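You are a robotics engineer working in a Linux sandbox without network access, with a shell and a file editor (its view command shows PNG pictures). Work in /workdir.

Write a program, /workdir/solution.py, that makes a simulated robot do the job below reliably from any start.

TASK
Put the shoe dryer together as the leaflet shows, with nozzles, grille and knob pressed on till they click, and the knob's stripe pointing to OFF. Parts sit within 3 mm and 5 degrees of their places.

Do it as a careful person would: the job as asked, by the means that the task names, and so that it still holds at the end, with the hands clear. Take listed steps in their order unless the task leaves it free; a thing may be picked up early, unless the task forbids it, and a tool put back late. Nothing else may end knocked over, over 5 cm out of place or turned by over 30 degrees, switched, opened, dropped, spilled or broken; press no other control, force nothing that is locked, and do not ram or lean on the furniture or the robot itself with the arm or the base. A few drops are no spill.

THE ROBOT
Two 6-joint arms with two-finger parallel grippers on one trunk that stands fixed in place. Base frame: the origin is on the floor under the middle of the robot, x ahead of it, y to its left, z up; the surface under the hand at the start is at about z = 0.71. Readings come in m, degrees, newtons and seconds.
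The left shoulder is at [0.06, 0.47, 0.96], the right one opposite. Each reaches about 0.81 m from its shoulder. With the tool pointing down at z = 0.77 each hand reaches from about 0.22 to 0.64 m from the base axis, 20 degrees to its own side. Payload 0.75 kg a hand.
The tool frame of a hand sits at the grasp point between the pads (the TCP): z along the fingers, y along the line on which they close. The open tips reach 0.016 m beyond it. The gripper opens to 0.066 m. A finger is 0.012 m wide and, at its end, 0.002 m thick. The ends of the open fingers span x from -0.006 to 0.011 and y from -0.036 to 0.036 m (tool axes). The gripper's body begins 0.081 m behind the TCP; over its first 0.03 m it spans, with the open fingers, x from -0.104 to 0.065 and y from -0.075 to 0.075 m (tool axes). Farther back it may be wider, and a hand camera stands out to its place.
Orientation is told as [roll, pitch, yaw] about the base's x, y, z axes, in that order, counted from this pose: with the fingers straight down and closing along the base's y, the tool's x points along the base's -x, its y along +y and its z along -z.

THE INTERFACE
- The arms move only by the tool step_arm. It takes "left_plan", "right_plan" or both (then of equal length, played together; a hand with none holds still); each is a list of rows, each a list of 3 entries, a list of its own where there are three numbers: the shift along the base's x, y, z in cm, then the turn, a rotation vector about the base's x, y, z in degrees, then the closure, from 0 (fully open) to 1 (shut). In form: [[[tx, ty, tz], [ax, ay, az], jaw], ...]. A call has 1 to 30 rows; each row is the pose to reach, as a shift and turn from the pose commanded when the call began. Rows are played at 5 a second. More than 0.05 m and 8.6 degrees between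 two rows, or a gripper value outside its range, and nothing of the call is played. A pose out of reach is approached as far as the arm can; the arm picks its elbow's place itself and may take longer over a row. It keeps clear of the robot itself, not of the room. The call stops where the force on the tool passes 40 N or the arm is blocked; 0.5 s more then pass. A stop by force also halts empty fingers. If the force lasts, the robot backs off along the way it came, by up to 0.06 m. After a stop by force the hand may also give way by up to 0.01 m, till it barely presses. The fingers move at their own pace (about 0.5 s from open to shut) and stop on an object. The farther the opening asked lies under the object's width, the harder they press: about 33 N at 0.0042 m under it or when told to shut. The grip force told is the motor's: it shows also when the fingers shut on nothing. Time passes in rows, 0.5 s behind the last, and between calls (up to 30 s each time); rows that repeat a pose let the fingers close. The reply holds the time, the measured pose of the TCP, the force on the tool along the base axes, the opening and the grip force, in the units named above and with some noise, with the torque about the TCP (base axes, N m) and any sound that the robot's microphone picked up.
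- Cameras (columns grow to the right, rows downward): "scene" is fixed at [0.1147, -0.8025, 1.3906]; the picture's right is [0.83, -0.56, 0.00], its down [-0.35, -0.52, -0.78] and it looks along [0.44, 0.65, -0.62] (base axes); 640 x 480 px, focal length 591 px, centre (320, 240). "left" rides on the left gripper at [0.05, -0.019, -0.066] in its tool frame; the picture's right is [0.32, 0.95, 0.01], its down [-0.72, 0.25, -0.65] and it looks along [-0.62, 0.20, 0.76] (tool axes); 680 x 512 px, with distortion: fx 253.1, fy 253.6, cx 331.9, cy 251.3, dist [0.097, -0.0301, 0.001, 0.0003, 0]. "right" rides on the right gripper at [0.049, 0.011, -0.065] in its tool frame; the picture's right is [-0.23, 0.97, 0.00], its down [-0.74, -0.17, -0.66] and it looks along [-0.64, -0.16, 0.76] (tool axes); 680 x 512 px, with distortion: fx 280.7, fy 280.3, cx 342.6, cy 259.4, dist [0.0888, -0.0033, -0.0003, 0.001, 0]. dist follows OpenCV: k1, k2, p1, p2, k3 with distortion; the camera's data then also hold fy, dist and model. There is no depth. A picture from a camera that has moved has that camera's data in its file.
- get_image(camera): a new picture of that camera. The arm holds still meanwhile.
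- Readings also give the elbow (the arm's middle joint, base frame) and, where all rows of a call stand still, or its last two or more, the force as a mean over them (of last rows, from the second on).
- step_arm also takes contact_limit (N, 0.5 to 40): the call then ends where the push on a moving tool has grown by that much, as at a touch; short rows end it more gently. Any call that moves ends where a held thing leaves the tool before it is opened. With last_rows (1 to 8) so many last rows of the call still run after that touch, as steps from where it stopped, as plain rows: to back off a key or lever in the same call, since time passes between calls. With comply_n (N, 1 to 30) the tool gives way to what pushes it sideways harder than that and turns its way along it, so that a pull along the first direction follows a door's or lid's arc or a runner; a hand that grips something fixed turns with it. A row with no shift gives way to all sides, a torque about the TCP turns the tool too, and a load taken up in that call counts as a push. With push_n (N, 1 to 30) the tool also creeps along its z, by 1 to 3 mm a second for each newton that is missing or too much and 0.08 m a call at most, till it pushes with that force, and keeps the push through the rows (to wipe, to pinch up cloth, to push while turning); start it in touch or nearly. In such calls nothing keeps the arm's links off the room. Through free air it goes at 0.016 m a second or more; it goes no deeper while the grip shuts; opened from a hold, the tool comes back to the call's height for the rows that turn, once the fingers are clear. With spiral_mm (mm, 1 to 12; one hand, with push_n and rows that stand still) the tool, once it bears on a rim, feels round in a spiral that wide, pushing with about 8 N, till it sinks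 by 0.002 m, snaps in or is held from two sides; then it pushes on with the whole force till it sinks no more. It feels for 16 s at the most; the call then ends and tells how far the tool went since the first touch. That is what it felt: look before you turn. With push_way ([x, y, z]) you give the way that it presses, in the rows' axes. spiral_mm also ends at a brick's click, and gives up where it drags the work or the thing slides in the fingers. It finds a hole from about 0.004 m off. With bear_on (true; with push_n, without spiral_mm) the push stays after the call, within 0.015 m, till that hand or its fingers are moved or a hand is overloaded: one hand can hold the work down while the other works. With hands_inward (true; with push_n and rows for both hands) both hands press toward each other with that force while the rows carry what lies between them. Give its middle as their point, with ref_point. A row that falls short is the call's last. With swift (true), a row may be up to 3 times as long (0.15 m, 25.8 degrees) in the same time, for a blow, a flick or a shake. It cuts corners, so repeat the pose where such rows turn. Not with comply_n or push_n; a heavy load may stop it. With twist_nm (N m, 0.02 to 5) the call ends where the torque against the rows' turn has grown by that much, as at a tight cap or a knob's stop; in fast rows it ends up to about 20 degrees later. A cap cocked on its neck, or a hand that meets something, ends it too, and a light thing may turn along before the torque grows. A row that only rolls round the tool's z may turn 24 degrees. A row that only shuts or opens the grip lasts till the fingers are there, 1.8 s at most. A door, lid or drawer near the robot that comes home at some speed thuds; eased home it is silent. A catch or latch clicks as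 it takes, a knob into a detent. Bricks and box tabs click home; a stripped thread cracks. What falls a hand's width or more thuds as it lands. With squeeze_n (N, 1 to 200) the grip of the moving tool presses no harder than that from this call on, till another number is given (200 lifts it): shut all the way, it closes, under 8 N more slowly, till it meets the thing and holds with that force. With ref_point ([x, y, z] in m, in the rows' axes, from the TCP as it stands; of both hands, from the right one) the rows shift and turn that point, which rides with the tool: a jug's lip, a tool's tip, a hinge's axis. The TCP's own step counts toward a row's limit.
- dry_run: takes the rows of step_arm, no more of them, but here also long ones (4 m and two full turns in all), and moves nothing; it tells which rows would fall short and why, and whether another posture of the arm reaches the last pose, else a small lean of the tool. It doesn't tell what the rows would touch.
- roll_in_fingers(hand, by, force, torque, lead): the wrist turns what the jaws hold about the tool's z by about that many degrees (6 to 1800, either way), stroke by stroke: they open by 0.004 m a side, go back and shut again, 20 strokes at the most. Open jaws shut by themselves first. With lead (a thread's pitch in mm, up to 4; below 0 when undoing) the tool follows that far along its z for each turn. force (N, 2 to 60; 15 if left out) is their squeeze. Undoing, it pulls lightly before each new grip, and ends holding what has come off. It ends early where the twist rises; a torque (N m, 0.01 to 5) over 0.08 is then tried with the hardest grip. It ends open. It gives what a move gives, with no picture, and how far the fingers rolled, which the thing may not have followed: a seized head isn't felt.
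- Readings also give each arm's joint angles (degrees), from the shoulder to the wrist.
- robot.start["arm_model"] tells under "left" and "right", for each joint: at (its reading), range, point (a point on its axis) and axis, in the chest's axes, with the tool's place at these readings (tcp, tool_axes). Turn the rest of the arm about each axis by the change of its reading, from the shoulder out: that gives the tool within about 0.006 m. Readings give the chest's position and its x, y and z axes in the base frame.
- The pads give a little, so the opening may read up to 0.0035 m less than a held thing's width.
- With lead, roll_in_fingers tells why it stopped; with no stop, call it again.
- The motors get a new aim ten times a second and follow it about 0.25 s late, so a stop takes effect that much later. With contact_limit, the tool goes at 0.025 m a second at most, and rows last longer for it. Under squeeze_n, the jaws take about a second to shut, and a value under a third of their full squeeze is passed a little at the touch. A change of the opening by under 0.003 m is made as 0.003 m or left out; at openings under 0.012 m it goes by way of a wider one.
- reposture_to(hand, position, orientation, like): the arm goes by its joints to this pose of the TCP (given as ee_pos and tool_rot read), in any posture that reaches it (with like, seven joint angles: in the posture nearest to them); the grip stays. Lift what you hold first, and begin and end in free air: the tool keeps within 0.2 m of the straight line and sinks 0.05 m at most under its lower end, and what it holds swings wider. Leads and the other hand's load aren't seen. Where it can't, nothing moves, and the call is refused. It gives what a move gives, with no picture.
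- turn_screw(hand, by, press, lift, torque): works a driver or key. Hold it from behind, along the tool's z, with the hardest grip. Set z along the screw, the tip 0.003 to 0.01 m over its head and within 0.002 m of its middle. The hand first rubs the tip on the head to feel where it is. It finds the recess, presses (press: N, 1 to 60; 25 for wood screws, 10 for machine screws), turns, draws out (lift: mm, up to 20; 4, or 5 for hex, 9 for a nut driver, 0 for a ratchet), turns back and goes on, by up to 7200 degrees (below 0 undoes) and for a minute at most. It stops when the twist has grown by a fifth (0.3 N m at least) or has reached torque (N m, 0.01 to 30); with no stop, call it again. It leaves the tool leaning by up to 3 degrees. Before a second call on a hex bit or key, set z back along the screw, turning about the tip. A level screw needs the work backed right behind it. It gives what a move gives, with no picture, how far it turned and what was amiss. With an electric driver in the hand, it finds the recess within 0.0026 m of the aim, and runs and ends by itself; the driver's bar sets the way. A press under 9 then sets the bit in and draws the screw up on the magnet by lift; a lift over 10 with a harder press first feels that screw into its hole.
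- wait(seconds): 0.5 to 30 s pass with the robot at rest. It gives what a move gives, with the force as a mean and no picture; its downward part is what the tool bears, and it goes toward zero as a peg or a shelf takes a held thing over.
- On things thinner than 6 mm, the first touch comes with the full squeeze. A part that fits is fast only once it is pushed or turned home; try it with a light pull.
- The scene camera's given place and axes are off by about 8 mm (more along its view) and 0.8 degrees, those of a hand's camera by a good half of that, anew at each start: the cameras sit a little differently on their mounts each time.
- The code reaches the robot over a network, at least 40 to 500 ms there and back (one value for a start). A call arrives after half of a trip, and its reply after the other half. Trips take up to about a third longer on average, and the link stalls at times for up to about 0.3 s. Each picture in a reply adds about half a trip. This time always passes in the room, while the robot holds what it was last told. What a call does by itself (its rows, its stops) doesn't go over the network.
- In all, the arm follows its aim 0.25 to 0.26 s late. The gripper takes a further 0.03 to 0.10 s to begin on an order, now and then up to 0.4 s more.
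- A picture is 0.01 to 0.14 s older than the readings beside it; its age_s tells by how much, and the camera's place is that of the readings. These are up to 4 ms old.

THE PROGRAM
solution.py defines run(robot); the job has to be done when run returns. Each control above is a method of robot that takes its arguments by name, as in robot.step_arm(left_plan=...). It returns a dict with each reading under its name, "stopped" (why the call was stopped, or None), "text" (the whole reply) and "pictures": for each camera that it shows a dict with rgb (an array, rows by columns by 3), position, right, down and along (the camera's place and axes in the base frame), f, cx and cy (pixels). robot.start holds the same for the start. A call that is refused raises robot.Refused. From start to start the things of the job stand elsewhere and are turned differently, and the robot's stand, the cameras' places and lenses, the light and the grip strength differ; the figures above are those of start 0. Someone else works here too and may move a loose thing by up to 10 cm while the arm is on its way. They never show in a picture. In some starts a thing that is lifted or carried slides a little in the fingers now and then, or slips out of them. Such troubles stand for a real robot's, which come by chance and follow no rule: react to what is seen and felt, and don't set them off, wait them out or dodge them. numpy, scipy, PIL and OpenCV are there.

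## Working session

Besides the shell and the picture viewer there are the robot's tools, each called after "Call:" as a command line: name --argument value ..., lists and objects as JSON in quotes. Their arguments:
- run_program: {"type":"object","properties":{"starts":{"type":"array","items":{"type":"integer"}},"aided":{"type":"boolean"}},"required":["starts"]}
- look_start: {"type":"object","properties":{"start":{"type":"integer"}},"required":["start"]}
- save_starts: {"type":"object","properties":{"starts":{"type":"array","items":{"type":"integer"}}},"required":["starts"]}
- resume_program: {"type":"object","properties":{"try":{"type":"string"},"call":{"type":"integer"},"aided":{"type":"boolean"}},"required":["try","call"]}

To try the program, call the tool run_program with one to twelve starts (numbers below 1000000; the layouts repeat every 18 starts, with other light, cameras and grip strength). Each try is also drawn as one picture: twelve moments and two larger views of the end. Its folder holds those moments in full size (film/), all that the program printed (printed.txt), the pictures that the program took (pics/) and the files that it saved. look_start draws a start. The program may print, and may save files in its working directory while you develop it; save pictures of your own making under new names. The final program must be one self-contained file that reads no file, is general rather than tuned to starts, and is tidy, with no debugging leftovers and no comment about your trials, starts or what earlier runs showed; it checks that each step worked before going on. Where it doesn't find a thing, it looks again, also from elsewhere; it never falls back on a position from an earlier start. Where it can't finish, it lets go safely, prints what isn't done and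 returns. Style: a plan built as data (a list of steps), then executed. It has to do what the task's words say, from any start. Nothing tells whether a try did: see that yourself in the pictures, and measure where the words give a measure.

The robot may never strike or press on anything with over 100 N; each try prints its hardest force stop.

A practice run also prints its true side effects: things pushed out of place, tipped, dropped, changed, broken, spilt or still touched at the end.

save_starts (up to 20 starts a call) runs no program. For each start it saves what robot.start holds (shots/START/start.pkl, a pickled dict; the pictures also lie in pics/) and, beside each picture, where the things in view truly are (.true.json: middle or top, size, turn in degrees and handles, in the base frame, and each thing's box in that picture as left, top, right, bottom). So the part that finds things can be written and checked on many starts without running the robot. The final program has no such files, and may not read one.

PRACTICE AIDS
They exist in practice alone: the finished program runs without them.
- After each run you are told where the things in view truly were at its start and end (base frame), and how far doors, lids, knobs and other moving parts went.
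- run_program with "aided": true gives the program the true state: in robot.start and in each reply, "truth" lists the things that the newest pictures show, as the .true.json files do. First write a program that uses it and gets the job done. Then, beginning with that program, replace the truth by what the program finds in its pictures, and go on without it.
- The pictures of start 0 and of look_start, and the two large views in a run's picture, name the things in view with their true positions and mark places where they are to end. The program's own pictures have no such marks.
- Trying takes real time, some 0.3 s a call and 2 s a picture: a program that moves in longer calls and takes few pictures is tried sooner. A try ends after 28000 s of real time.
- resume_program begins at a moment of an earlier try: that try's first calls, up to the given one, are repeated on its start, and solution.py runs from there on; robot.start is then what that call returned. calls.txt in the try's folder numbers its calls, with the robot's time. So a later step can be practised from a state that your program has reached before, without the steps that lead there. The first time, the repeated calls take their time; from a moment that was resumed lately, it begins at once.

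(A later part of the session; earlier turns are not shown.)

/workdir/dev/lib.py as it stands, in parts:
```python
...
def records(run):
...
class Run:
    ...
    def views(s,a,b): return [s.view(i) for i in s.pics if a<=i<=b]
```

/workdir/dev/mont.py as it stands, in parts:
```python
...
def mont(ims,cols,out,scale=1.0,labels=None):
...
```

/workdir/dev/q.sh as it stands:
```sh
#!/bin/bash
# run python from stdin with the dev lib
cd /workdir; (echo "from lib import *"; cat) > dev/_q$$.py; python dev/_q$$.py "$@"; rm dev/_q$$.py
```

Call:
run_program --starts '[19,21,23,24,25,26,27,29,30,31,33,34]' --aided true

```text
start 19: the program ran to its end; ended at 1342 s after 641 calls; force stops 0; side effects: none; picture: runs/012_start19/film.png
truly, at the start (base frame, m): shoe dryer middle [0.47, 0.004, 0.746], turned -88.0 degrees; drip cup middle [0.46, 0.356, 0.722], turned -60.0 degrees; air pipe middle [0.534, 0.363, 0.77], turned -117.0 degrees; drip cup middle [0.462, 0.23, 0.722], turned -88.0 degrees; air pipe middle [0.526, 0.208, 0.77], turned 97.0 degrees; drip cup middle [0.491, -0.17, 0.722], turned -173.0 degrees; air pipe middle [0.543, -0.219, 0.77], turned 87.0 degrees; drip cup middle [0.448, -0.243, 0.722], turned 22.0 degrees; air pipe middle [0.58, -0.294, 0.77], turned -121.0 degrees; air filter middle [0.455, 0.415, 0.719], turned 34.0 degrees; scent cartridge middle [0.364, -0.29, 0.732], turned 120.0 degrees; air nozzle middle [0.327, 0.453, 0.723], turned -44.0 degrees; air nozzle middle [0.392, 0.228, 0.736], turned -88.0 degrees; air nozzle middle [0.342, -0.128, 0.723], turned -9.0 degrees; air nozzle middle [0.366, -0.353, 0.731], turned -146.0 degrees; filter grille middle [0.328, 0.225, 0.724], turned -88.0 degrees
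truly, at the end (base frame, m): shoe dryer middle [0.47, 0.004, 0.746], turned -88.0 degrees; drip cup middle [0.505, 0.093, 0.769], turned -146.0 degrees; air pipe middle [0.505, 0.093, 0.817], turned -141.0 degrees; drip cup middle [0.508, 0.034, 0.769], turned -156.0 degrees; air pipe middle [0.507, 0.034, 0.817], turned 107.0 degrees; drip cup middle [0.511, -0.084, 0.769], turned -15.0 degrees; air pipe middle [0.511, -0.083, 0.817], turned 100.0 degrees; drip cup middle [0.509, -0.023, 0.769], turned -15.0 degrees; air pipe middle [0.509, -0.024, 0.817], turned -124.0 degrees; air filter middle [0.43, 0.074, 0.769], turned -43.0 degrees; scent cartridge middle [0.432, 0.002, 0.779], turned 92.0 degrees; air nozzle middle [0.506, 0.093, 0.883], turned 69.0 degrees; air nozzle middle [0.511, -0.083, 0.883], turned -104.0 degrees; air nozzle middle [0.509, -0.024, 0.883], turned -178.0 degrees; air nozzle middle [0.508, 0.035, 0.883], turned -159.0 degrees; filter grille middle [0.43, 0.073, 0.771], turned -98.0 degrees
Setback: the pipe is not where it was expected
The shoe dryer is assembled.
cpu 117 s, calls 641

start 21: the program ran to its end; ended at 1422 s after 599 calls; force stops 0; side effects: none; picture: runs/012_start21/film.png
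truly, at the start (base frame, m): shoe dryer middle [0.478, -0.035, 0.745], turned -89.0 degrees; drip cup middle [0.426, 0.271, 0.719], turned 23.0 degrees; air pipe middle [0.573, 0.303, 0.769], turned 153.0 degrees; drip cup middle [0.475, 0.188, 0.719], turned -89.0 degrees; air pipe middle [0.554, 0.2, 0.769], turned -129.0 degrees; drip cup middle [0.298, -0.208, 0.716], turned -164.0 degrees; air pipe middle [0.581, -0.265, 0.769], turned 89.0 degrees; drip cup middle [0.507, -0.345, 0.719], turned 64.0 degrees; air pipe middle [0.58, -0.376, 0.769], turned 164.0 degrees; air filter middle [0.332, 0.263, 0.719], turned -153.0 degrees; scent cartridge middle [0.277, -0.348, 0.71], turned 135.0 degrees; air nozzle middle [0.304, 0.334, 0.729], turned -153.0 degrees; air nozzle middle [0.401, 0.187, 0.734], turned -89.0 degrees; air nozzle middle [0.331, -0.293, 0.729], turned -5.0 degrees; air nozzle middle [0.408, -0.348, 0.729], turned -8.0 degrees; filter grille middle [0.334, 0.186, 0.721], turned -89.0 degrees
truly, at the end (base frame, m): shoe dryer middle [0.478, -0.035, 0.745], turned -89.0 degrees; drip cup middle [0.517, -0.005, 0.768], turned 61.0 degrees; air pipe middle [0.515, 0.057, 0.819], turned 133.0 degrees; drip cup middle [0.516, 0.056, 0.768], turned -163.0 degrees; air pipe middle [0.517, -0.004, 0.819], turned -179.0 degrees; drip cup middle [0.517, -0.064, 0.768], turned 86.0 degrees; air pipe middle [0.518, -0.065, 0.819], turned 105.0 degrees; drip cup middle [0.519, -0.126, 0.768], turned 94.0 degrees; air pipe middle [0.519, -0.125, 0.819], turned -164.0 degrees; air filter middle [0.437, 0.039, 0.769], turned 97.0 degrees; scent cartridge middle [0.439, -0.035, 0.779], turned 90.0 degrees; air nozzle middle [0.517, -0.003, 0.887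], turned 171.0 degrees; air nozzle middle [0.515, 0.057, 0.887], turned -150.0 degrees; air nozzle middle [0.519, -0.125, 0.887], turned 141.0 degrees; air nozzle middle [0.518, -0.065, 0.887], turned 173.0 degrees; filter grille middle [0.437, 0.038, 0.771], turned -155.0 degrees
Setback: the pipe is not where it was expected
The shoe dryer is assembled.
cpu 123 s, calls 599

start 23: the program ran to its end; ended at 1443 s after 595 calls; force stops 0; side effects: none; picture: runs/012_start23/film.png
truly, at the start (base frame, m): shoe dryer middle [0.497, -0.068, 0.757], turned -94.0 degrees; drip cup middle [0.396, 0.254, 0.733], turned -172.0 degrees; air pipe middle [0.618, 0.237, 0.782], turned -86.0 degrees; drip cup middle [0.514, 0.158, 0.733], turned -94.0 degrees; air pipe middle [0.591, 0.166, 0.782], turned 117.0 degrees; drip cup middle [0.287, -0.349, 0.733], turned 173.0 degrees; air pipe middle [0.545, -0.301, 0.782], turned -10.0 degrees; drip cup middle [0.416, -0.393, 0.733], turned 66.0 degrees; air pipe middle [0.532, -0.375, 0.782], turned -163.0 degrees; air filter middle [0.329, 0.327, 0.729], turned -167.0 degrees; scent cartridge middle [0.295, -0.219, 0.743], turned -101.0 degrees; air nozzle middle [0.431, 0.414, 0.734], turned -157.0 degrees; air nozzle middle [0.438, 0.164, 0.747], turned -94.0 degrees; air nozzle middle [0.443, -0.242, 0.742], turned -168.0 degrees; air nozzle middle [0.358, -0.354, 0.747], turned -96.0 degrees; filter grille middle [0.368, 0.169, 0.735], turned -94.0 degrees
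truly, at the end (base frame, m): shoe dryer middle [0.496, -0.068, 0.757], turned -94.0 degrees; drip cup middle [0.528, -0.16, 0.78], turned 150.0 degrees; air pipe middle [0.541, 0.018, 0.829], turned -131.0 degrees; drip cup middle [0.542, 0.018, 0.78], turned -157.0 degrees; air pipe middle [0.537, -0.042, 0.829], turned 51.0 degrees; drip cup middle [0.532, -0.102, 0.78], turned 55.0 degrees; air pipe middle [0.533, -0.101, 0.829], turned 6.0 degrees; drip cup middle [0.537, -0.042, 0.78], turned 20.0 degrees; air pipe middle [0.528, -0.161, 0.829], turned -149.0 degrees; air filter middle [0.462, 0.007, 0.781], turned -56.0 degrees; scent cartridge middle [0.457, -0.066, 0.791], turned 86.0 degrees; air nozzle middle [0.537, -0.042, 0.897], turned 147.0 degrees; air nozzle middle [0.541, 0.018, 0.897], turned 169.0 degrees; air nozzle middle [0.533, -0.101, 0.897], turned -132.0 degrees; air nozzle middle [0.528, -0.161, 0.897], turned 153.0 degrees; filter grille middle [0.463, 0.007, 0.783], turned -149.0 degrees
Setback: the nozzle is not where it was expected
The shoe dryer is assembled.
cpu 116 s, calls 595

start 24: the program ran to its end; ended at 1537 s after 653 calls; force stops 0; side effects: none; picture: runs/012_start24/film.png
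truly, at the start (base frame, m): shoe dryer middle [0.459, -0.177, 0.75], turned -96.0 degrees; drip cup middle [0.478, 0.211, 0.724], turned -82.0 degrees; air pipe middle [0.555, 0.14, 0.774], turned 73.0 degrees; drip cup middle [0.48, 0.048, 0.724], turned -96.0 degrees; air pipe middle [0.558, 0.022, 0.774], turned -149.0 degrees; drip cup middle [0.271, -0.287, 0.716], turned -19.0 degrees; air pipe middle [0.508, -0.394, 0.774], turned -174.0 degrees; drip cup middle [0.46, -0.493, 0.724], turned -62.0 degrees; air pipe middle [0.525, -0.504, 0.774], turned 90.0 degrees; air filter middle [0.309, 0.197, 0.72], turned -56.0 degrees; scent cartridge middle [0.238, -0.413, 0.722], turned 7.0 degrees; air nozzle middle [0.344, 0.314, 0.726], turned -165.0 degrees; air nozzle middle [0.411, 0.055, 0.739], turned -96.0 degrees; air nozzle middle [0.392, -0.456, 0.734], turned -176.0 degrees; air nozzle middle [0.306, -0.459, 0.734], turned 157.0 degrees; filter grille middle [0.347, 0.061, 0.726], turned -96.0 degrees
truly, at the end (base frame, m): shoe dryer middle [0.459, -0.177, 0.75], turned -96.0 degrees; drip cup middle [0.502, -0.15, 0.773], turned -89.0 degrees; air pipe middle [0.508, -0.09, 0.824], turned 113.0 degrees; drip cup middle [0.508, -0.089, 0.773], turned 138.0 degrees; air pipe middle [0.502, -0.151, 0.824], turned -98.0 degrees; drip cup middle [0.495, -0.212, 0.773], turned -14.0 degrees; air pipe middle [0.495, -0.212, 0.824], turned -150.0 degrees; drip cup middle [0.489, -0.274, 0.773], turned -144.0 degrees; air pipe middle [0.489, -0.273, 0.824], turned 123.0 degrees; air filter middle [0.427, -0.099, 0.774], turned 65.0 degrees; scent cartridge middle [0.42, -0.173, 0.784], turned 84.0 degrees; air nozzle middle [0.508, -0.09, 0.894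], turned 165.0 degrees; air nozzle middle [0.495, -0.212, 0.894], turned -51.0 degrees; air nozzle middle [0.502, -0.151, 0.894], turned 176.0 degrees; air nozzle middle [0.489, -0.273, 0.894], turned -102.0 degrees; filter grille middle [0.427, -0.099, 0.776], turned -67.0 degrees
Setback: the nozzle is not where it was expected
The shoe dryer is assembled.
cpu 123 s, calls 653

start 25: the program ran to its end; ended at 2468 s after 1232 calls; force stops 10, the hardest at 44 N; side effects: none; picture: runs/012_start25/film.png
truly, at the start (base frame, m): shoe dryer middle [0.474, -0.06, 0.745], turned -87.0 degrees; drip cup middle [0.287, 0.388, 0.713], turned -64.0 degrees; air pipe middle [0.523, 0.272, 0.768], turned 29.0 degrees; drip cup middle [0.461, 0.166, 0.72], turned -87.0 degrees; air pipe middle [0.548, 0.18, 0.768], turned -166.0 degrees; drip cup middle [0.446, -0.231, 0.72], turned -173.0 degrees; air pipe middle [0.582, -0.269, 0.768], turned 44.0 degrees; drip cup middle [0.509, -0.376, 0.72], turned -80.0 degrees; air pipe middle [0.561, -0.41, 0.768], turned -33.0 degrees; air filter middle [0.407, 0.396, 0.713], turned -76.0 degrees; scent cartridge middle [0.44, -0.349, 0.731], turned 177.0 degrees; air nozzle middle [0.315, 0.235, 0.73], turned 74.0 degrees; air nozzle middle [0.392, 0.163, 0.734], turned -87.0 degrees; air nozzle middle [0.359, -0.267, 0.73], turned -86.0 degrees; air nozzle middle [0.301, -0.277, 0.722], turned 180.0 degrees; filter grille middle [0.329, 0.159, 0.723], turned -87.0 degrees
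truly, at the end (base frame, m): shoe dryer middle [0.474, -0.06, 0.745], turned -87.0 degrees; drip cup middle [0.51, -0.029, 0.767], turned 99.0 degrees; air pipe middle [0.51, -0.029, 0.815], turned -39.0 degrees; drip cup middle [0.507, 0.029, 0.767], turned -152.0 degrees; air pipe middle [0.507, 0.029, 0.815], turned -42.0 degrees; drip cup middle [0.513, -0.088, 0.767], turned 144.0 degrees; air pipe middle [0.516, -0.145, 0.815], turned 55.0 degrees; drip cup middle [0.516, -0.145, 0.767], turned -58.0 degrees; air pipe middle [0.513, -0.087, 0.815], turned -2.0 degrees; air filter middle [0.433, 0.008, 0.768], turned 165.0 degrees; scent cartridge middle [0.436, -0.062, 0.778], turned -87.0 degrees; air nozzle middle [0.51, -0.029, 0.881], turned 168.0 degrees; air nozzle middle [0.507, 0.029, 0.881], turned -39.0 degrees; air nozzle middle [0.513, -0.087, 0.881], turned 179.0 degrees; air nozzle middle [0.516, -0.145, 0.881], turned -96.0 degrees; filter grille middle [0.433, 0.008, 0.77], turned -153.0 degrees
Setback: the pipe is not where it was expected
Setback: the nozzle does not sit right
Setback: the nozzle does not sit right
Setback: the nozzle does not sit right
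Setback: stopped in row 4 (left hand): the force on the tool passed its limit at 40 N (the readings are from after the stop); the commanded pose is now the measured one
Setback: stopped in row 4 (left hand): the force on the tool passed its limit at 44 N (the readings are from after the stop); the commanded pose is now the measured one
Setback: the nozzle does not sit right
Setback: stopped in row 4 (left hand): the force on the tool passed its limit at 40 N (the readings are from after the stop); the commanded pose is now the measured one
Setback: stopped in row 3 (left hand): the force on the tool passed its limit at 41 N (the readings are from after the stop); the commanded pose is now the measured one
Setback: stopped in row 4 (left hand): the force on the tool passed its limit at 40 N (the readings are from after the stop); the commanded pose is now the measured one
Setback: stopped in row 4 (left hand): the force on the tool passed its limit at 40 N (the readings are from after the stop); the commanded pose is now the measured one
Setback: stopped in row 3 (left hand): the force on the tool passed its limit at 42 N (the readings are from after the stop); the commanded pose is now the measured one
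Setback: stopped in row 4 (left hand): the force on the tool passed its limit at 40 N (the readings are from after the stop); the commanded pose is now the measured one
Setback: stopped in row 3 (left hand): the force on the tool passed its limit at 41 N (the readings are from after the stop); the commanded pose is now the measured one
Setback: the nozzle does not sit right
Setback: stopped in row 4 (left hand): the force on the tool passed its limit at 40 N (the readings are from after the stop); the commanded pose is now the measured one
Not done: nozzles onto the pipes
cpu 133 s, calls 1232

start 26: the program ran to its end; ended at 1400 s after 673 calls; force stops 0; side effects: none; picture: runs/012_start26/film.png
truly, at the start (base frame, m): shoe dryer middle [0.544, -0.097, 0.753], turned -87.0 degrees; drip cup middle [0.529, 0.273, 0.727], turned -69.0 degrees; air pipe middle [0.605, 0.234, 0.778], turned 74.0 degrees; drip cup middle [0.532, 0.131, 0.727], turned -87.0 degrees; air pipe middle [0.626, 0.158, 0.778], turned 11.0 degrees; drip cup middle [0.585, -0.324, 0.727], turned 4.0 degrees; air pipe middle [0.67, -0.329, 0.778], turned 47.0 degrees; drip cup middle [0.558, -0.427, 0.727], turned 180.0 degrees; air pipe middle [0.656, -0.438, 0.778], turned 109.0 degrees; air filter middle [0.428, 0.184, 0.728], turned 17.0 degrees; scent cartridge middle [0.361, -0.377, 0.73], turned -54.0 degrees; air nozzle middle [0.476, 0.344, 0.73], turned -168.0 degrees; air nozzle middle [0.457, 0.127, 0.742], turned -87.0 degrees; air nozzle middle [0.489, -0.363, 0.737], turned 141.0 degrees; air nozzle middle [0.545, -0.246, 0.736], turned 121.0 degrees; filter grille middle [0.388, 0.123, 0.73], turned -87.0 degrees
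truly, at the end (base frame, m): shoe dryer middle [0.544, -0.097, 0.753], turned -87.0 degrees; drip cup middle [0.578, -0.004, 0.777], turned -175.0 degrees; air pipe middle [0.588, -0.187, 0.827], turned 12.0 degrees; drip cup middle [0.584, -0.125, 0.777], turned -86.0 degrees; air pipe middle [0.578, -0.004, 0.827], turned 14.0 degrees; drip cup middle [0.582, -0.064, 0.777], turned 100.0 degrees; air pipe middle [0.582, -0.064, 0.827], turned 95.0 degrees; drip cup middle [0.588, -0.186, 0.777], turned -104.0 degrees; air pipe middle [0.585, -0.126, 0.827], turned 142.0 degrees; air filter middle [0.501, -0.026, 0.777], turned 81.0 degrees; scent cartridge middle [0.504, -0.1, 0.788], turned -86.0 degrees; air nozzle middle [0.578, -0.004, 0.896], turned 133.0 degrees; air nozzle middle [0.588, -0.187, 0.896], turned -177.0 degrees; air nozzle middle [0.584, -0.126, 0.897], turned -129.0 degrees; air nozzle middle [0.582, -0.064, 0.896], turned -165.0 degrees; filter grille middle [0.501, -0.025, 0.779], turned -150.0 degrees
Setback: the pipe is not where it was expected
Setback: the nozzle is not where it was expected
The shoe dryer is assembled.
cpu 112 s, calls 673

start 27: the program ran to its end; ended at 1288 s after 576 calls; force stops 0; side effects: none; picture: runs/012_start27/film.png
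truly, at the start (base frame, m): shoe dryer middle [0.47, 0.063, 0.761], turned -84.0 degrees; drip cup middle [0.4, 0.447, 0.735], turned 19.0 degrees; air pipe middle [0.492, 0.4, 0.785], turned -32.0 degrees; drip cup middle [0.446, 0.29, 0.735], turned -84.0 degrees; air pipe middle [0.51, 0.315, 0.785], turned -80.0 degrees; drip cup middle [0.477, -0.15, 0.735], turned 117.0 degrees; air pipe middle [0.565, -0.125, 0.785], turned 30.0 degrees; drip cup middle [0.534, -0.229, 0.735], turned 65.0 degrees; air pipe middle [0.594, -0.212, 0.785], turned 155.0 degrees; air filter middle [0.315, 0.339, 0.736], turned 156.0 degrees; scent cartridge middle [0.387, -0.263, 0.746], turned -102.0 degrees; air nozzle middle [0.262, 0.451, 0.74], turned 129.0 degrees; air nozzle middle [0.377, 0.283, 0.75], turned -84.0 degrees; air nozzle middle [0.387, -0.13, 0.745], turned 103.0 degrees; air nozzle middle [0.44, -0.236, 0.75], turned 57.0 degrees; filter grille middle [0.314, 0.277, 0.738], turned -84.0 degrees
truly, at the end (base frame, m): shoe dryer middle [0.47, 0.063, 0.761], turned -84.0 degrees; drip cup middle [0.499, 0.157, 0.785], turned -41.0 degrees; air pipe middle [0.499, 0.157, 0.834], turned -58.0 degrees; drip cup middle [0.505, 0.097, 0.785], turned -108.0 degrees; air pipe middle [0.505, 0.097, 0.834], turned -98.0 degrees; drip cup middle [0.518, -0.023, 0.785], turned 173.0 degrees; air pipe middle [0.511, 0.037, 0.834], turned -4.0 degrees; drip cup middle [0.512, 0.036, 0.785], turned 50.0 degrees; air pipe middle [0.517, -0.023, 0.834], turned 174.0 degrees; air filter middle [0.424, 0.132, 0.785], turned 159.0 degrees; scent cartridge middle [0.431, 0.059, 0.795], turned -84.0 degrees; air nozzle middle [0.506, 0.097, 0.902], turned -176.0 degrees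; air nozzle middle [0.499, 0.157, 0.904], turned -30.0 degrees; air nozzle middle [0.511, 0.037, 0.903], turned -164.0 degrees; air nozzle middle [0.517, -0.023, 0.902], turned 2.0 degrees; filter grille middle [0.424, 0.132, 0.787], turned -114.0 degrees
Setback: the pipe is not where it was expected
The shoe dryer is assembled.
cpu 108 s, calls 576

start 29: the program ran to its end; ended at 1241 s after 586 calls; force stops 0; side effects: none; picture: runs/012_start29/film.png
truly, at the start (base frame, m): shoe dryer middle [0.426, -0.169, 0.761], turned -93.0 degrees; drip cup middle [0.448, 0.163, 0.736], turned -37.0 degrees; air pipe middle [0.516, 0.183, 0.786], turned -32.0 degrees; drip cup middle [0.44, 0.056, 0.736], turned -93.0 degrees; air pipe middle [0.519, 0.04, 0.786], turned 84.0 degrees; drip cup middle [0.284, -0.34, 0.736], turned 69.0 degrees; air pipe middle [0.48, -0.432, 0.786], turned 69.0 degrees; drip cup middle [0.419, -0.516, 0.736], turned -116.0 degrees; air pipe middle [0.496, -0.541, 0.786], turned 34.0 degrees; air filter middle [0.369, 0.198, 0.737], turned -68.0 degrees; scent cartridge middle [0.396, -0.308, 0.739], turned -180.0 degrees; air nozzle middle [0.291, 0.353, 0.738], turned -97.0 degrees; air nozzle middle [0.364, 0.061, 0.751], turned -93.0 degrees; air nozzle middle [0.425, -0.409, 0.746], turned -58.0 degrees; air nozzle middle [0.321, -0.41, 0.746], turned 29.0 degrees; filter grille middle [0.294, 0.065, 0.739], turned -93.0 degrees
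truly, at the end (base frame, m): shoe dryer middle [0.426, -0.169, 0.761], turned -93.0 degrees; drip cup middle [0.469, -0.079, 0.785], turned -134.0 degrees; air pipe middle [0.47, -0.079, 0.835], turned -89.0 degrees; drip cup middle [0.467, -0.141, 0.785], turned -111.0 degrees; air pipe middle [0.466, -0.14, 0.835], turned 56.0 degrees; drip cup middle [0.463, -0.202, 0.785], turned 89.0 degrees; air pipe middle [0.464, -0.201, 0.835], turned 96.0 degrees; drip cup middle [0.461, -0.262, 0.785], turned -22.0 degrees; air pipe middle [0.46, -0.263, 0.835], turned 67.0 degrees; air filter middle [0.389, -0.092, 0.786], turned -160.0 degrees; scent cartridge middle [0.386, -0.167, 0.796], turned -93.0 degrees; air nozzle middle [0.47, -0.079, 0.905], turned 149.0 degrees; air nozzle middle [0.46, -0.263, 0.905], turned -126.0 degrees; air nozzle middle [0.466, -0.14, 0.905], turned 128.0 degrees; air nozzle middle [0.464, -0.201, 0.905], turned 136.0 degrees; filter grille middle [0.39, -0.093, 0.788], turned -95.0 degrees
The shoe dryer is assembled.
cpu 103 s, calls 586

start 30: the program ran to its end; ended at 3028 s after 1440 calls; force stops 4, the hardest at 41 N; side effects: none; picture: runs/012_start30/film.png
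truly, at the start (base frame, m): shoe dryer middle [0.478, 0.05, 0.752], turned -87.0 degrees; drip cup middle [0.467, 0.348, 0.727], turned 87.0 degrees; air pipe middle [0.548, 0.374, 0.777], turned 107.0 degrees; drip cup middle [0.467, 0.273, 0.727], turned -87.0 degrees; air pipe middle [0.538, 0.278, 0.777], turned 138.0 degrees; drip cup middle [0.37, -0.22, 0.727], turned -72.0 degrees; air pipe middle [0.543, -0.15, 0.777], turned -118.0 degrees; drip cup middle [0.494, -0.298, 0.727], turned 173.0 degrees; air pipe middle [0.596, -0.245, 0.777], turned 91.0 degrees; air filter middle [0.327, 0.443, 0.728], turned 84.0 degrees; scent cartridge middle [0.313, -0.254, 0.73], turned -83.0 degrees; air nozzle middle [0.361, 0.419, 0.737], turned -124.0 degrees; air nozzle middle [0.395, 0.27, 0.742], turned -87.0 degrees; air nozzle middle [0.311, -0.086, 0.729], turned -47.0 degrees; air nozzle middle [0.48, -0.139, 0.737], turned -145.0 degrees; filter grille middle [0.329, 0.266, 0.73], turned -87.0 degrees
truly, at the end (base frame, m): shoe dryer middle [0.478, 0.05, 0.752], turned -87.0 degrees; drip cup middle [0.514, 0.141, 0.775], turned 122.0 degrees; air pipe middle [0.516, 0.082, 0.824], turned 82.0 degrees; drip cup middle [0.516, 0.081, 0.775], turned -168.0 degrees; air pipe middle [0.513, 0.141, 0.824], turned -52.0 degrees; drip cup middle [0.522, -0.038, 0.775], turned -138.0 degrees; air pipe middle [0.521, -0.038, 0.824], turned -129.0 degrees; drip cup middle [0.519, 0.022, 0.775], turned 139.0 degrees; air pipe middle [0.518, 0.022, 0.824], turned 84.0 degrees; air filter middle [0.437, 0.121, 0.776], turned 47.0 degrees; scent cartridge middle [0.44, 0.048, 0.786], turned 92.0 degrees; air nozzle middle [0.518, 0.022, 0.892], turned -179.0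 degrees; air nozzle middle [0.513, 0.141, 0.892], turned -9.0 degrees; air nozzle middle [0.516, 0.082, 0.892], turned -155.0 degrees; air nozzle middle [0.521, -0.038, 0.892], turned -101.0 degrees; filter grille middle [0.436, 0.12, 0.778], turned -106.0 degrees
Setback: the pipe is not where it was expected
Setback: the nozzle does not sit right
Setback: the nozzle does not sit right
Setback: the nozzle does not sit right
Setback: the nozzle does not sit right
Setback: stopped in row 3 (left hand): the force on the tool passed its limit at 41 N (the readings are from after the stop); the commanded pose is now the measured one
Setback: the nozzle does not sit right
Setback: the nozzle does not sit right
Setback: the nozzle does not sit right
Setback: stopped in row 4 (left hand): the force on the tool passed its limit at 40 N (the readings are from after the stop); the commanded pose is now the measured one
Setback: the nozzle does not sit right
Setback: the nozzle does not sit right
Setback: stopped in row 4 (left hand): the force on the tool passed its limit at 40 N (the readings are from after the stop); the commanded pose is now the measured one
Setback: stopped in row 3 (left hand): the force on the tool passed its limit at 40 N (the readings are from after the stop); the commanded pose is now the measured one
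Setback: the nozzle does not sit right
Setback: the nozzle does not sit right
Not done: nozzles onto the pipes
cpu 132 s, calls 1440

start 31: the program ran to its end; ended at 1179 s after 565 calls; force stops 0; side effects: none; picture: runs/012_start31/film.png
truly, at the start (base frame, m): shoe dryer middle [0.484, -0.053, 0.745], turned -85.0 degrees; drip cup middle [0.374, 0.367, 0.711], turned 17.0 degrees; air pipe middle [0.518, 0.276, 0.77], turned -85.0 degrees; drip cup middle [0.464, 0.173, 0.719], turned -85.0 degrees; air pipe middle [0.552, 0.187, 0.77], turned -131.0 degrees; drip cup middle [0.5, -0.299, 0.719], turned 165.0 degrees; air pipe middle [0.57, -0.308, 0.77], turned 28.0 degrees; drip cup middle [0.439, -0.381, 0.719], turned 0.0 degrees; air pipe middle [0.601, -0.381, 0.77], turned 84.0 degrees; air filter middle [0.32, 0.233, 0.719], turned 15.0 degrees; scent cartridge middle [0.511, -0.208, 0.722], turned 175.0 degrees; air nozzle middle [0.414, 0.248, 0.729], turned 150.0 degrees; air nozzle middle [0.395, 0.168, 0.734], turned -85.0 degrees; air nozzle middle [0.284, -0.379, 0.721], turned 46.0 degrees; air nozzle middle [0.383, -0.39, 0.729], turned -53.0 degrees; filter grille middle [0.332, 0.163, 0.721], turned -85.0 degrees
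truly, at the end (base frame, m): shoe dryer middle [0.484, -0.053, 0.745], turned -85.0 degrees; drip cup middle [0.522, -0.019, 0.769], turned 78.0 degrees; air pipe middle [0.522, -0.019, 0.82], turned -59.0 degrees; drip cup middle [0.516, 0.042, 0.769], turned -150.0 degrees; air pipe middle [0.517, 0.042, 0.82], turned -129.0 degrees; drip cup middle [0.526, -0.081, 0.769], turned -99.0 degrees; air pipe middle [0.526, -0.081, 0.82], turned 50.0 degrees; drip cup middle [0.531, -0.143, 0.769], turned 81.0 degrees; air pipe middle [0.531, -0.142, 0.82], turned 109.0 degrees; air filter middle [0.439, 0.017, 0.77], turned 122.0 degrees; scent cartridge middle [0.445, -0.057, 0.78], turned 95.0 degrees; air nozzle middle [0.522, -0.019, 0.889], turned 170.0 degrees; air nozzle middle [0.517, 0.042, 0.89], turned -26.0 degrees; air nozzle middle [0.532, -0.141, 0.89], turned 5.0 degrees; air nozzle middle [0.527, -0.081, 0.89], turned -171.0 degrees; filter grille middle [0.439, 0.018, 0.772], turned -164.0 degrees
Setback: the filter is not where it was expected
The shoe dryer is assembled.
cpu 107 s, calls 565

start 33: the program ran to its end; ended at 1416 s after 707 calls; force stops 0; side effects: none; picture: runs/012_start33/film.png
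truly, at the start (base frame, m): shoe dryer middle [0.54, -0.13, 0.76], turned -92.0 degrees; drip cup middle [0.477, 0.223, 0.736], turned -164.0 degrees; air pipe middle [0.574, 0.197, 0.785], turned 156.0 degrees; drip cup middle [0.498, 0.1, 0.736], turned -89.0 degrees; air pipe middle [0.563, 0.104, 0.785], turned -71.0 degrees; drip cup middle [0.354, -0.284, 0.732], turned 45.0 degrees; air pipe middle [0.582, -0.32, 0.785], turned -112.0 degrees; drip cup middle [0.323, -0.372, 0.733], turned 50.0 degrees; air pipe middle [0.602, -0.466, 0.785], turned -60.0 degrees; air filter middle [0.308, 0.167, 0.733], turned 26.0 degrees; scent cartridge middle [0.391, -0.426, 0.746], turned 49.0 degrees; air nozzle middle [0.424, 0.339, 0.737], turned 159.0 degrees; air nozzle middle [0.424, 0.099, 0.75], turned -89.0 degrees; air nozzle middle [0.505, -0.376, 0.745], turned -102.0 degrees; air nozzle middle [0.444, -0.47, 0.745], turned 12.0 degrees; filter grille middle [0.356, 0.099, 0.738], turned -89.0 degrees
truly, at the end (base frame, m): shoe dryer middle [0.54, -0.13, 0.76], turned -92.0 degrees; drip cup middle [0.578, -0.162, 0.784], turned 145.0 degrees; air pipe middle [0.576, -0.222, 0.833], turned 98.0 degrees; drip cup middle [0.575, -0.222, 0.784], turned 98.0 degrees; air pipe middle [0.582, -0.041, 0.833], turned -144.0 degrees; drip cup middle [0.581, -0.101, 0.784], turned -10.0 degrees; air pipe middle [0.58, -0.101, 0.833], turned -64.0 degrees; drip cup middle [0.582, -0.042, 0.784], turned -79.0 degrees; air pipe middle [0.578, -0.161, 0.833], turned -28.0 degrees; air filter middle [0.503, -0.057, 0.784], turned 179.0 degrees; scent cartridge middle [0.501, -0.129, 0.794], turned 89.0 degrees; air nozzle middle [0.582, -0.041, 0.901], turned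 149.0 degrees; air nozzle middle [0.58, -0.101, 0.901], turned -95.0 degrees; air nozzle middle [0.576, -0.222, 0.902], turned 17.0 degrees; air nozzle middle [0.578, -0.161, 0.901], turned 175.0 degrees; filter grille middle [0.503, -0.056, 0.786], turned -98.0 degrees
Setback: the pipe is not where it was expected
Setback: the nozzle is not where it was expected
Setback: the nozzle does not find its seat
The shoe dryer is assembled.
cpu 109 s, calls 707

start 34: the program ran to its end; ended at 1412 s after 664 calls; force stops 0; side effects: none; picture: runs/012_start34/film.png
truly, at the start (base frame, m): shoe dryer middle [0.504, -0.163, 0.753], turned -84.0 degrees; drip cup middle [0.453, 0.259, 0.725], turned 12.0 degrees; air pipe middle [0.562, 0.169, 0.777], turned 116.0 degrees; drip cup middle [0.482, 0.058, 0.729], turned -84.0 degrees; air pipe middle [0.579, 0.072, 0.777], turned -167.0 degrees; drip cup middle [0.377, -0.493, 0.729], turned -35.0 degrees; air pipe middle [0.613, -0.367, 0.777], turned -145.0 degrees; drip cup middle [0.528, -0.546, 0.729], turned 136.0 degrees; air pipe middle [0.628, -0.526, 0.777], turned 63.0 degrees; air filter middle [0.325, 0.231, 0.727], turned -21.0 degrees; scent cartridge middle [0.378, -0.379, 0.739], turned 82.0 degrees; air nozzle middle [0.366, 0.119, 0.738], turned -13.0 degrees; air nozzle middle [0.406, 0.05, 0.743], turned -84.0 degrees; air nozzle middle [0.528, -0.388, 0.738], turned 99.0 degrees; air nozzle middle [0.449, -0.312, 0.731], turned 146.0 degrees; filter grille middle [0.336, 0.043, 0.731], turned -84.0 degrees
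truly, at the end (base frame, m): shoe dryer middle [0.504, -0.164, 0.753], turned -84.0 degrees; drip cup middle [0.533, -0.072, 0.776], turned -135.0 degrees; air pipe middle [0.551, -0.248, 0.825], turned 51.0 degrees; drip cup middle [0.539, -0.129, 0.776], turned -30.0 degrees; air pipe middle [0.533, -0.071, 0.825], turned -141.0 degrees; drip cup middle [0.545, -0.189, 0.776], turned -96.0 degrees; air pipe middle [0.539, -0.13, 0.825], turned -119.0 degrees; drip cup middle [0.552, -0.247, 0.776], turned -124.0 degrees; air pipe middle [0.546, -0.189, 0.825], turned 98.0 degrees; air filter middle [0.459, -0.097, 0.777], turned 166.0 degrees; scent cartridge middle [0.466, -0.167, 0.787], turned 96.0 degrees; air nozzle middle [0.533, -0.071, 0.892], turned 106.0 degrees; air nozzle middle [0.539, -0.13, 0.892], turned -63.0 degrees; air nozzle middle [0.546, -0.189, 0.892], turned 168.0 degrees; air nozzle middle [0.551, -0.247, 0.892], turned -176.0 degrees; filter grille middle [0.459, -0.097, 0.779], turned -96.0 degrees
Setback: the pipe is not where it was expected
The shoe dryer is assembled.
cpu 112 s, calls 664
```

```bash
cd /workdir; for s in 19 21 23 24 25 26 27 30 31 33 34; do echo == $s; grep -B2 -A1 "not where" runs/012_start$s/log.txt | grep -v "^--\|SETBACK" | cut -c1-150; done
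```

```text
== 19
403 ==== pipe left lean 15.00 cost 0.10 seat
407 seen [-0.09 -0.28 -0.02] 0.18 0.34 0.24 99
420 found pipe ([0.538, 0.359, 0.769], 0, 0.54)
== 21
370 ==== pipe left lean 20.00 cost 0.21 seat
372 seen [-0.13  0.15  0.02] 0.15 0.32 0.15 108
385 found pipe ([0.575, 0.297, 0.769], 0, 0.61)
== 23
518 ==== nozzle left lean 36.00 cost 0.76 seat
521 seen [ 0.30 -1.47  0.05] 0.17 0.00 0.00 89
533 found nozzle ([0.501, 0.232, 0.746], 0, 0.65)
== 24
600 seen [ 0.04 -0.27 -0.08] 0.35 0.42 0.42 44
602 seen [-0.15 -0.03 -0.18] 0.40 0.31 0.26 41
616 found nozzle ([0.415, 0.061, 0.74], 0, 0.7)
== 25
336 settle [-0.90  0.89  0.28] [-0.08 -0.12  0.06  0.19  0.34 -0.28]
337 seen [ 0.20 -0.17  0.02] 0.04 0.42 0.25 165
349 found pipe ([0.516, 0.135, 0.725], 90, 0.37)
== 26
350 ==== pipe left lean 15.00 cost 2.28 relay
353 seen [-0.27  0.35  0.01] 0.48 0.38 0.11 96
365 found pipe ([0.608, 0.233, 0.78], 0, 0.62)
631 ==== nozzle right lean 18.00 cost 0.20 seat
633 seen [ 1.99 -2.14  0.00] 0.05 0.00 0.00 88
645 found nozzle ([0.34, -0.072, 0.735], 0, 0.7)
== 27
370 ==== pipe left lean 15.00 cost 0.11 seat
373 seen [ 0.07 -0.27 -0.01] 0.15 0.35 0.23 96
385 found pipe ([0.517, 0.312, 0.788], 0, 0.59)
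== 30
415 settle [-0.89 -0.04 -1.40] [ 0.02  0.15 -0.00  0.06  0.11  0.10]
416 seen [0.04 0.07 0.00] 0.02 0.31 0.27 149
428 found pipe
== 31
106 seen [-0.16  0.26  0.03] 0.22 0.57 0.57 84
108 seen [ 0.44  0.38 -0.02] 0.02 0.01 0.00 103
121 found filter ([0.353, 0.288, 0.719], 0, 0.67)
== 33
374 ==== pipe left lean 10.00 cost 2.11 relay
377 seen [-0.43 -0.22 -0.05] 0.35 0.39 0.16 99
389 found pipe ([0.576, 0.196, 0.788], 0, 0.62)
553 ==== nozzle right lean 54.00 cost 1.31 seat
556 seen [0.14 0.35 0.00] 0.08 0.00 0.00 79
569 found nozzle ([0.45, -0.416, 0.747], 90, 0.62)
== 34
371 ==== pipe left lean 25.00 cost 2.43 relay
374 seen [-0.65  0.36  0.06] 0.29 0.43 0.19 82
387 found pipe ([0.563, 0.172, 0.779], 0, 0.59)
```

```bash
cd /workdir && for s in 25 30; do echo == $s; grep -m1 -B34 "does not sit right" runs/012_start$s/log.txt | cut -c1-150; done
```

```text
== 25
528 dryer 0.85 0.68 969
528 RESULT nozzle [0.44 0.43 0.15] 0.55 0.56 [0.43 0.33 0.48]
528 ==== nozzle left lean 24.00 cost 0.46 seat
530 seen [ 0.05 -0.13 -0.08] 0.31 0.58 0.58 90
532 seen [ 0.05 -0.11 -0.25] 0.10 0.61 0.61 111
533 settle [0.75 0.04 0.26] [-0.01  0.06 -0.28 -0.47  0.23  0.39]
534 seen [-0.22  0.39 -0.08] 0.05 0.55 0.55 134
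535 closed 33.90 35.64
537 inhand [ 1.67 -0.12  7.12] 0.63 0.64 [-0.80  0.09  1.05] 0.37 33.90 
539 dryer 0.64 0.73 351
541 inhand [ 1.87 -0.21  7.46] 0.67 0.67 [-0.64  0.09  0.89] 0.42 33.90 
542 settle [ 0.64  0.38 -0.72] [-0.09  0.41 -0.72  0.07  0.65 -0.02]
543 dip 0 [ 0.74  0.51 -4.79]
544 push 4 [ 0.45  0.45 -0.18] [3.1, -4.1, 9.5] 
545 push 9 [ 0.77  0.26 -0.14] [4.7, -3.8, 17.4] 
546 push 14 [ 0.34  0.50 -0.25] [4.8, -4.5, 20.5] 
547 push 18 [ 0.47  0.46 -0.24] [-2.2, 0.0, 22.1] 
548 push 3 [ 0.27  0.41 -0.27] [3.1, -2.0, 6.5] 
549 push 22 [ 0.31  0.57 -0.15] [0.3, 0.1, 23.8] 
550 push 26 [ 0.31  0.57 -0.25] [5.9, -4.6, 32.1] 
551 push 0 [0.20 0.27 0.05] [4.4, -3.6, 0.5] 
558 dryer 0.37 0.68 608
558 RESULT nozzle [ 0.49 -0.16  0.05] 0.59 0.59 [ 0.54 -0.19  0.25]
561 settle [ 0.74 -0.02  1.17] [-0.03  0.02 -0.24 -0.05  0.11 -0.01]
562 push 3 [0.32 0.23 1.32] [-4.0, 4.1, 7.6] 
563 push 10 [0.48 0.09 1.27] [1.1, -1.4, 17.0] 
564 push 16 [0.50 0.17 1.29] [4.6, -6.1, 25.9] 
565 push 21 [-0.16  1.05  1.21] [0.7, -0.4, 26.7] 
566 push 25 [-0.14  1.03  1.23] [2.5, -2.7, 29.2] 
567 push 28 [0.07 0.82 1.25] [6.4, -5.4, 35.8] 
568 push 31 [-0.27  1.04  1.21] [3.3, -2.6, 38.7] 
569 push 0 [ 0.78 -0.17  2.21] [3.2, -1.9, 0.2] 
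575 dryer 0.50 0.70 605
575 RESULT nozzle [ 0.34 -0.12  0.06] 0.60 0.60 [ 0.34 -0.10  0.27]
575 SETBACK the nozzle does not sit right
== 30
656 ==== nozzle left lean 6.00 cost 0.14 seat
659 seen [-0.39  0.23 -0.04] 0.62 0.48 0.48 77
661 seen [ 0.10 -0.35  0.08] 0.16 0.49 0.49 106
662 settle [ 1.96 -0.43  0.61] [-0.29  0.09 -0.33  0.59  0.18 -0.59]
663 settle [ 1.11 -0.34 -0.09] [-0.12  0.09 -0.14  0.29 -0.06 -0.10]
664 seen [-0.24  0.45 -0.06] 0.22 0.49 0.49 138
665 closed 34.90 36.71
667 inhand [ 2.20 -0.28  6.64] 0.50 0.55 [-0.99  0.13  1.20] 0.69 34.90 
669 dryer 0.22 0.65 473
671 inhand [ 2.20 -0.19  6.60] 0.53 0.50 [-0.54  0.15  0.66] 0.25 34.90 
672 settle [0.40 0.54 0.24] [-0.10  0.26 -0.52  0.08  0.53 -0.21]
673 dip 0 [ 0.20  0.62 -3.86]
674 push 2 [0.31 0.66 4.13] [3.4, -2.1, 3.2] 
675 push 4 [ 0.57  0.11 -0.47] [7.0, -5.3, 14.4] 
676 push 9 [ 0.45  0.11 -0.58] [4.5, -4.8, 16.6] 
677 push 14 [ 0.45  0.01 -0.58] [2.7, -1.6, 16.6] 
678 push 18 [ 0.43  0.01 -0.79] [5.4, -3.1, 25.4] 
679 push 3 [ 0.05  0.11 -0.38] [2.1, -1.3, 6.3] 
680 push 22 [-0.08  0.35 -0.87] [-4.2, 2.7, 24.2] 
681 push 26 [ 0.15  0.01 -0.88] [2.1, -2.1, 29.2] 
682 push 0 [-0.38  0.46 -0.17] [-1.6, 1.6, 2.0] 
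689 dryer 0.34 0.69 568
689 RESULT nozzle [0.71 0.04 0.04] 0.49 0.51 [0.69 0.06 0.64]
692 settle [-0.06 -0.39  0.26] [ 0.06 -0.00 -0.04 -0.06  0.00 -0.08]
693 push 3 [-0.63  0.09  1.00] [2.2, -1.8, 3.9] 
694 push 10 [-0.27 -0.34 -0.74] [6.5, -5.5, 19.9] 
695 push 16 [-0.25 -0.11 -0.84] [6.0, -5.1, 26.1] 
696 push 21 [-1.15  0.71 -1.22] [-0.3, -0.5, 23.1] 
697 push 25 [-1.18  0.73 -1.31] [-2.9, 1.4, 26.2] 
698 push 28 [-0.70  0.52 -1.12] [-0.6, 1.0, 31.9] 
699 push 31 [-0.70  0.52 -1.22] [4.0, -4.1, 36.4] 
700 push 0 [-0.82  0.20 -0.23] [-0.9, 0.3, -0.5] 
706 dryer 0.21 0.69 559
706 RESULT nozzle [0.45 0.15 0.03] 0.53 0.56 [0.43 0.20 0.47]
706 SETBACK the nozzle does not sit right
```

```bash
cd /workdir && dev/q.sh <<'E'
import re
for s in (19,21,23,24,25,26,27,29,30,31,33,34):
    R=records(f'012_start{s}')
    print(s,[(i,r['heard']) if r['heard']!='snap' else i for i,(n,kw,r) in enumerate(R) if isinstance(r,dict) and r.get('heard')])
R=records('012_start25')
for i in (543,544,545): print(R[i][2]['text'][:700].replace('\n',' | '))
E
for s in 19 21 23 24 25 26 27 29 30 31 33 34; do echo -n "$s: "; awk '/====/{k=$3;d=0} /push/&&/snap/&&!d{printf "%s%s ",substr(k,1,1),$3;d=1}' runs/012_start$s/log.txt; echo; done
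```

```text
19 [150, 182, 473, 516, 572, 632]
21 [177, 221, 499, 532, 561, 590]
23 [152, 182, 476, 510, 554, 586]
24 [179, 205, 507, 541, 586, 645]
25 [148, 181, 456, 489, 521]
26 [157, 191, 540, 572, 623, 664]
27 [157, 198, 471, 506, 536, 567]
29 [168, 196, 487, 518, 549, 578]
30 [160, 193, 578, 610, 648]
31 [166, 193, 452, 497, 527, 556]
33 [151, 178, 517, 546, 590, 698]
34 [164, 190, 566, 596, 625, 655]
time_s: 1129.4 | left_ee_pos: [0.5096, 0.035, 0.894] | left_tool_rot: [-0.5, -22.0, -47.3] | left_wrist_force: [1.9, -2.4, 3.8] | left_moment: [0.13, 0.16, 0.03] | left_gripper_width: 0.0339 | left_grasp_force: 32.9 | left_joint angles: [43.5, 45.3, 0.0, 54.2, 2.2, 58.6, -4.8] | left_elbow: [0.2449, 0.295, 1.1291] | right_ee_pos: [0.3321, -0.5521, 1.0227] | right_tool_rot: [-2.3, -10.3, -14.7] | right_wrist_force: [3.2, -1.3, 0.5] | right_moment: [0.05, 0.05, -0.03] | right_gripper_width: 0.0659 | right_grasp_force: 0.1 | right_joint angles: [-15.2, -20.3, 0.0, 118.6, -2.4, 71.5, 0.2] | right_elbow: [0.013, -0.457, 1.2622] | left joints allow a turn about the tool's z of: [170.0, -180.0] | chest position: [-0.0, 0.0001, 0.96] | 
time_s: 1131.1 | left_ee_pos: [0.5093, 0.0349, 0.8859] | left_tool_rot: [-0.5, -21.9, -47.3] | left_wrist_force: [3.1, -4.1, 9.5] | left_moment: [0.0, 0.03, -0.01] | left_gripper_width: 0.0339 | left_grasp_force: 33.1 | left_joint angles: [43.5, 45.7, 0.0, 55.0, 2.2, 57.5, -4.8] | left_elbow: [0.2461, 0.294, 1.1269] | right_ee_pos: [0.3321, -0.5521, 1.0227] | right_tool_rot: [-2.3, -10.3, -14.7] | right_wrist_force: [4.0, -2.0, 0.7] | right_moment: [0.02, 0.06, 0.02] | right_gripper_width: 0.0659 | right_grasp_force: 0.0 | right_joint angles: [-15.2, -20.3, 0.0, 118.6, -2.4, 71.5, 0.2] | right_elbow: [0.013, -0.457, 1.2622] | left joints allow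 a turn about the tool's z of: [170.0, -180.0] | chest position: [-0.0002, 0.0001, 0.
time_s: 1132.9 | left_ee_pos: [0.5095, 0.0348, 0.8859] | left_tool_rot: [-0.4, -22.2, -47.3] | left_wrist_force: [4.7, -3.8, 17.4] | left_moment: [0.22, 0.25, -0.03] | left_gripper_width: 0.0339 | left_grasp_force: 33.4 | left_joint angles: [43.5, 45.6, 0.0, 55.3, 2.2, 57.1, -4.8] | left_elbow: [0.2459, 0.294, 1.1279] | right_ee_pos: [0.3321, -0.5521, 1.0227] | right_tool_rot: [-2.3, -10.3, -14.7] | right_wrist_force: [4.0, -2.1, 1.0] | right_moment: [0.06, 0.06, 0.02] | right_gripper_width: 0.0659 | right_grasp_force: 0.0 | right_joint angles: [-15.2, -20.3, 0.0, 118.6, -2.4, 71.5, 0.2] | right_elbow: [0.013, -0.457, 1.2622] | left joints allow a turn about the tool's z of: [170.0, -180.0] | chest position: [-0.0003, 0.0001, 
19: k14 g18 n18 n18 n22 n18 
21: k18 g18 n22 n22 n18 n18 
23: k18 g18 d3 n22 n18 n18 n14 
24: k18 g18 n22 n18 n18 n14 
25: k14 g14 n14 n22 n18 
26: k14 g3 n14 n3 n3 n14 
27: k18 g18 n14 n22 n14 n3 
29: k3 g14 n18 n18 n3 n14 
30: k14 g18 n14 n18 n22 
31: k9 g14 n18 n22 n18 n14 
33: k14 g18 n18 n14 n18 n18 
34: k14 g14 n18 n22 n3 n14 
```

```bash
cd /workdir && awk '$1>=575&&$1<=600' runs/012_start25/log.txt | cut -c1-140; awk '$1>=484&&$1<=491' runs/012_start25/log.txt | cut -c1-140; dev/q.sh <<'E'
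ims=[]
for s,a,b in ((25,582,590),(30,712,722)):
    r=Run(f'012_start{s}')
    for v in r.views(a,b)[-2:]: ims.append(v.rgb[...,::-1]);print(s,v.call)
    print([(i,r.R[i][2].get('left_wrist_force')) for i in range(a,b) if r.R[i][0]=='step_arm'])
mont(ims,2,'view/a.png')
E
```

```text
575 dryer 0.50 0.70 605
575 RESULT nozzle [ 0.34 -0.12  0.06] 0.60 0.60 [ 0.34 -0.10  0.27]
575 SETBACK the nozzle does not sit right
577 ==== nozzle left lean 30.00 cost 0.40 seat
579 seen [-0.58  0.13 -0.13] 0.67 0.61 0.61 95
581 seen [ 0.34 -0.13 -0.06] 0.30 0.58 0.58 109
582 settle [-0.06  0.26 -0.31] [-0.02  0.04 -0.05  0.02  0.12  0.08]
583 seen [-0.04 -0.23  0.01] 0.22 0.56 0.56 133
584 closed 34.20 35.64
586 inhand [0.79 0.02 7.35] 0.57 0.55 [-0.22  0.03  0.29] 0.26 34.20 
588 dryer 0.72 0.71 305
590 inhand [0.46 0.13 7.03] 0.59 0.63 [-0.29  0.01  0.36] 0.50 34.20 
591 settle [-0.02 -0.83  2.90] [-0.03 -0.07 -0.42  0.32  0.44 -0.29]
592 settle [-0.30 -0.12 -0.20] [-0.06 -0.05  0.16  0.37 -0.15 -0.39]
593 dip 0 [-0.28 -0.29 -4.86]
594 push 4 [-1.20  0.88  0.04] [2.1, -2.3, 4.2] 
595 push 9 [ 0.18 -0.07  0.12] [2.0, -2.0, 13.5] 
596 push 14 [0.24 0.12 0.14] [5.3, -6.2, 19.8] 
597 push 18 [0.24 0.12 0.14] [-0.5, 0.3, 22.9] 
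598 push 3 [0.01 0.10 0.03] [-3.2, 4.5, 8.0] 
599 push 22 [0.04 0.43 0.13] [-0.7, 1.3, 25.2] 
600 push 26 [0.01 0.46 0.22] [-0.8, 1.5, 27.3] 
484 push 4 [1.58 0.55 5.85] [-3.6, -1.9, 9.0] 
485 push 9 [2.18 0.61 5.11] [-5.9, -2.3, 13.8] 
486 push 14 [2.17 0.50 3.80] [-4.3, -2.5, 18.2] 
487 push 18 [2.31 0.47 3.27] [-1.2, -0.1, 20.1] 
488 push 3 [2.33 0.49 3.49] [-2.1, -1.8, 8.0] 
489 push 22 [ 2.15  0.35 -0.68] [-1.1, -1.0, 23.2] snap
490 push 0 [ 1.85  0.35 -0.29] [5.8, 1.2, -0.9] snap
25 588
25 590
[(582, [-7.5, 7.8, 0.0]), (584, [-6.0, 6.3, 0.7]), (585, [-1.3, 1.5, -4.5]), (587, [-2.0, 0.6, -5.3]), (589, [1.5, -2.3, 3.2])]
30 720
30 722
[(713, [1.9, -1.6, 3.4]), (714, [10.8, -7.6, -0.6]), (716, [6.2, -4.7, 0.4]), (717, [0.2, -0.1, -4.4]), (719, [-0.7, 0.0, -4.3]), (721, [2.5, -2.5, 2.6])]
```

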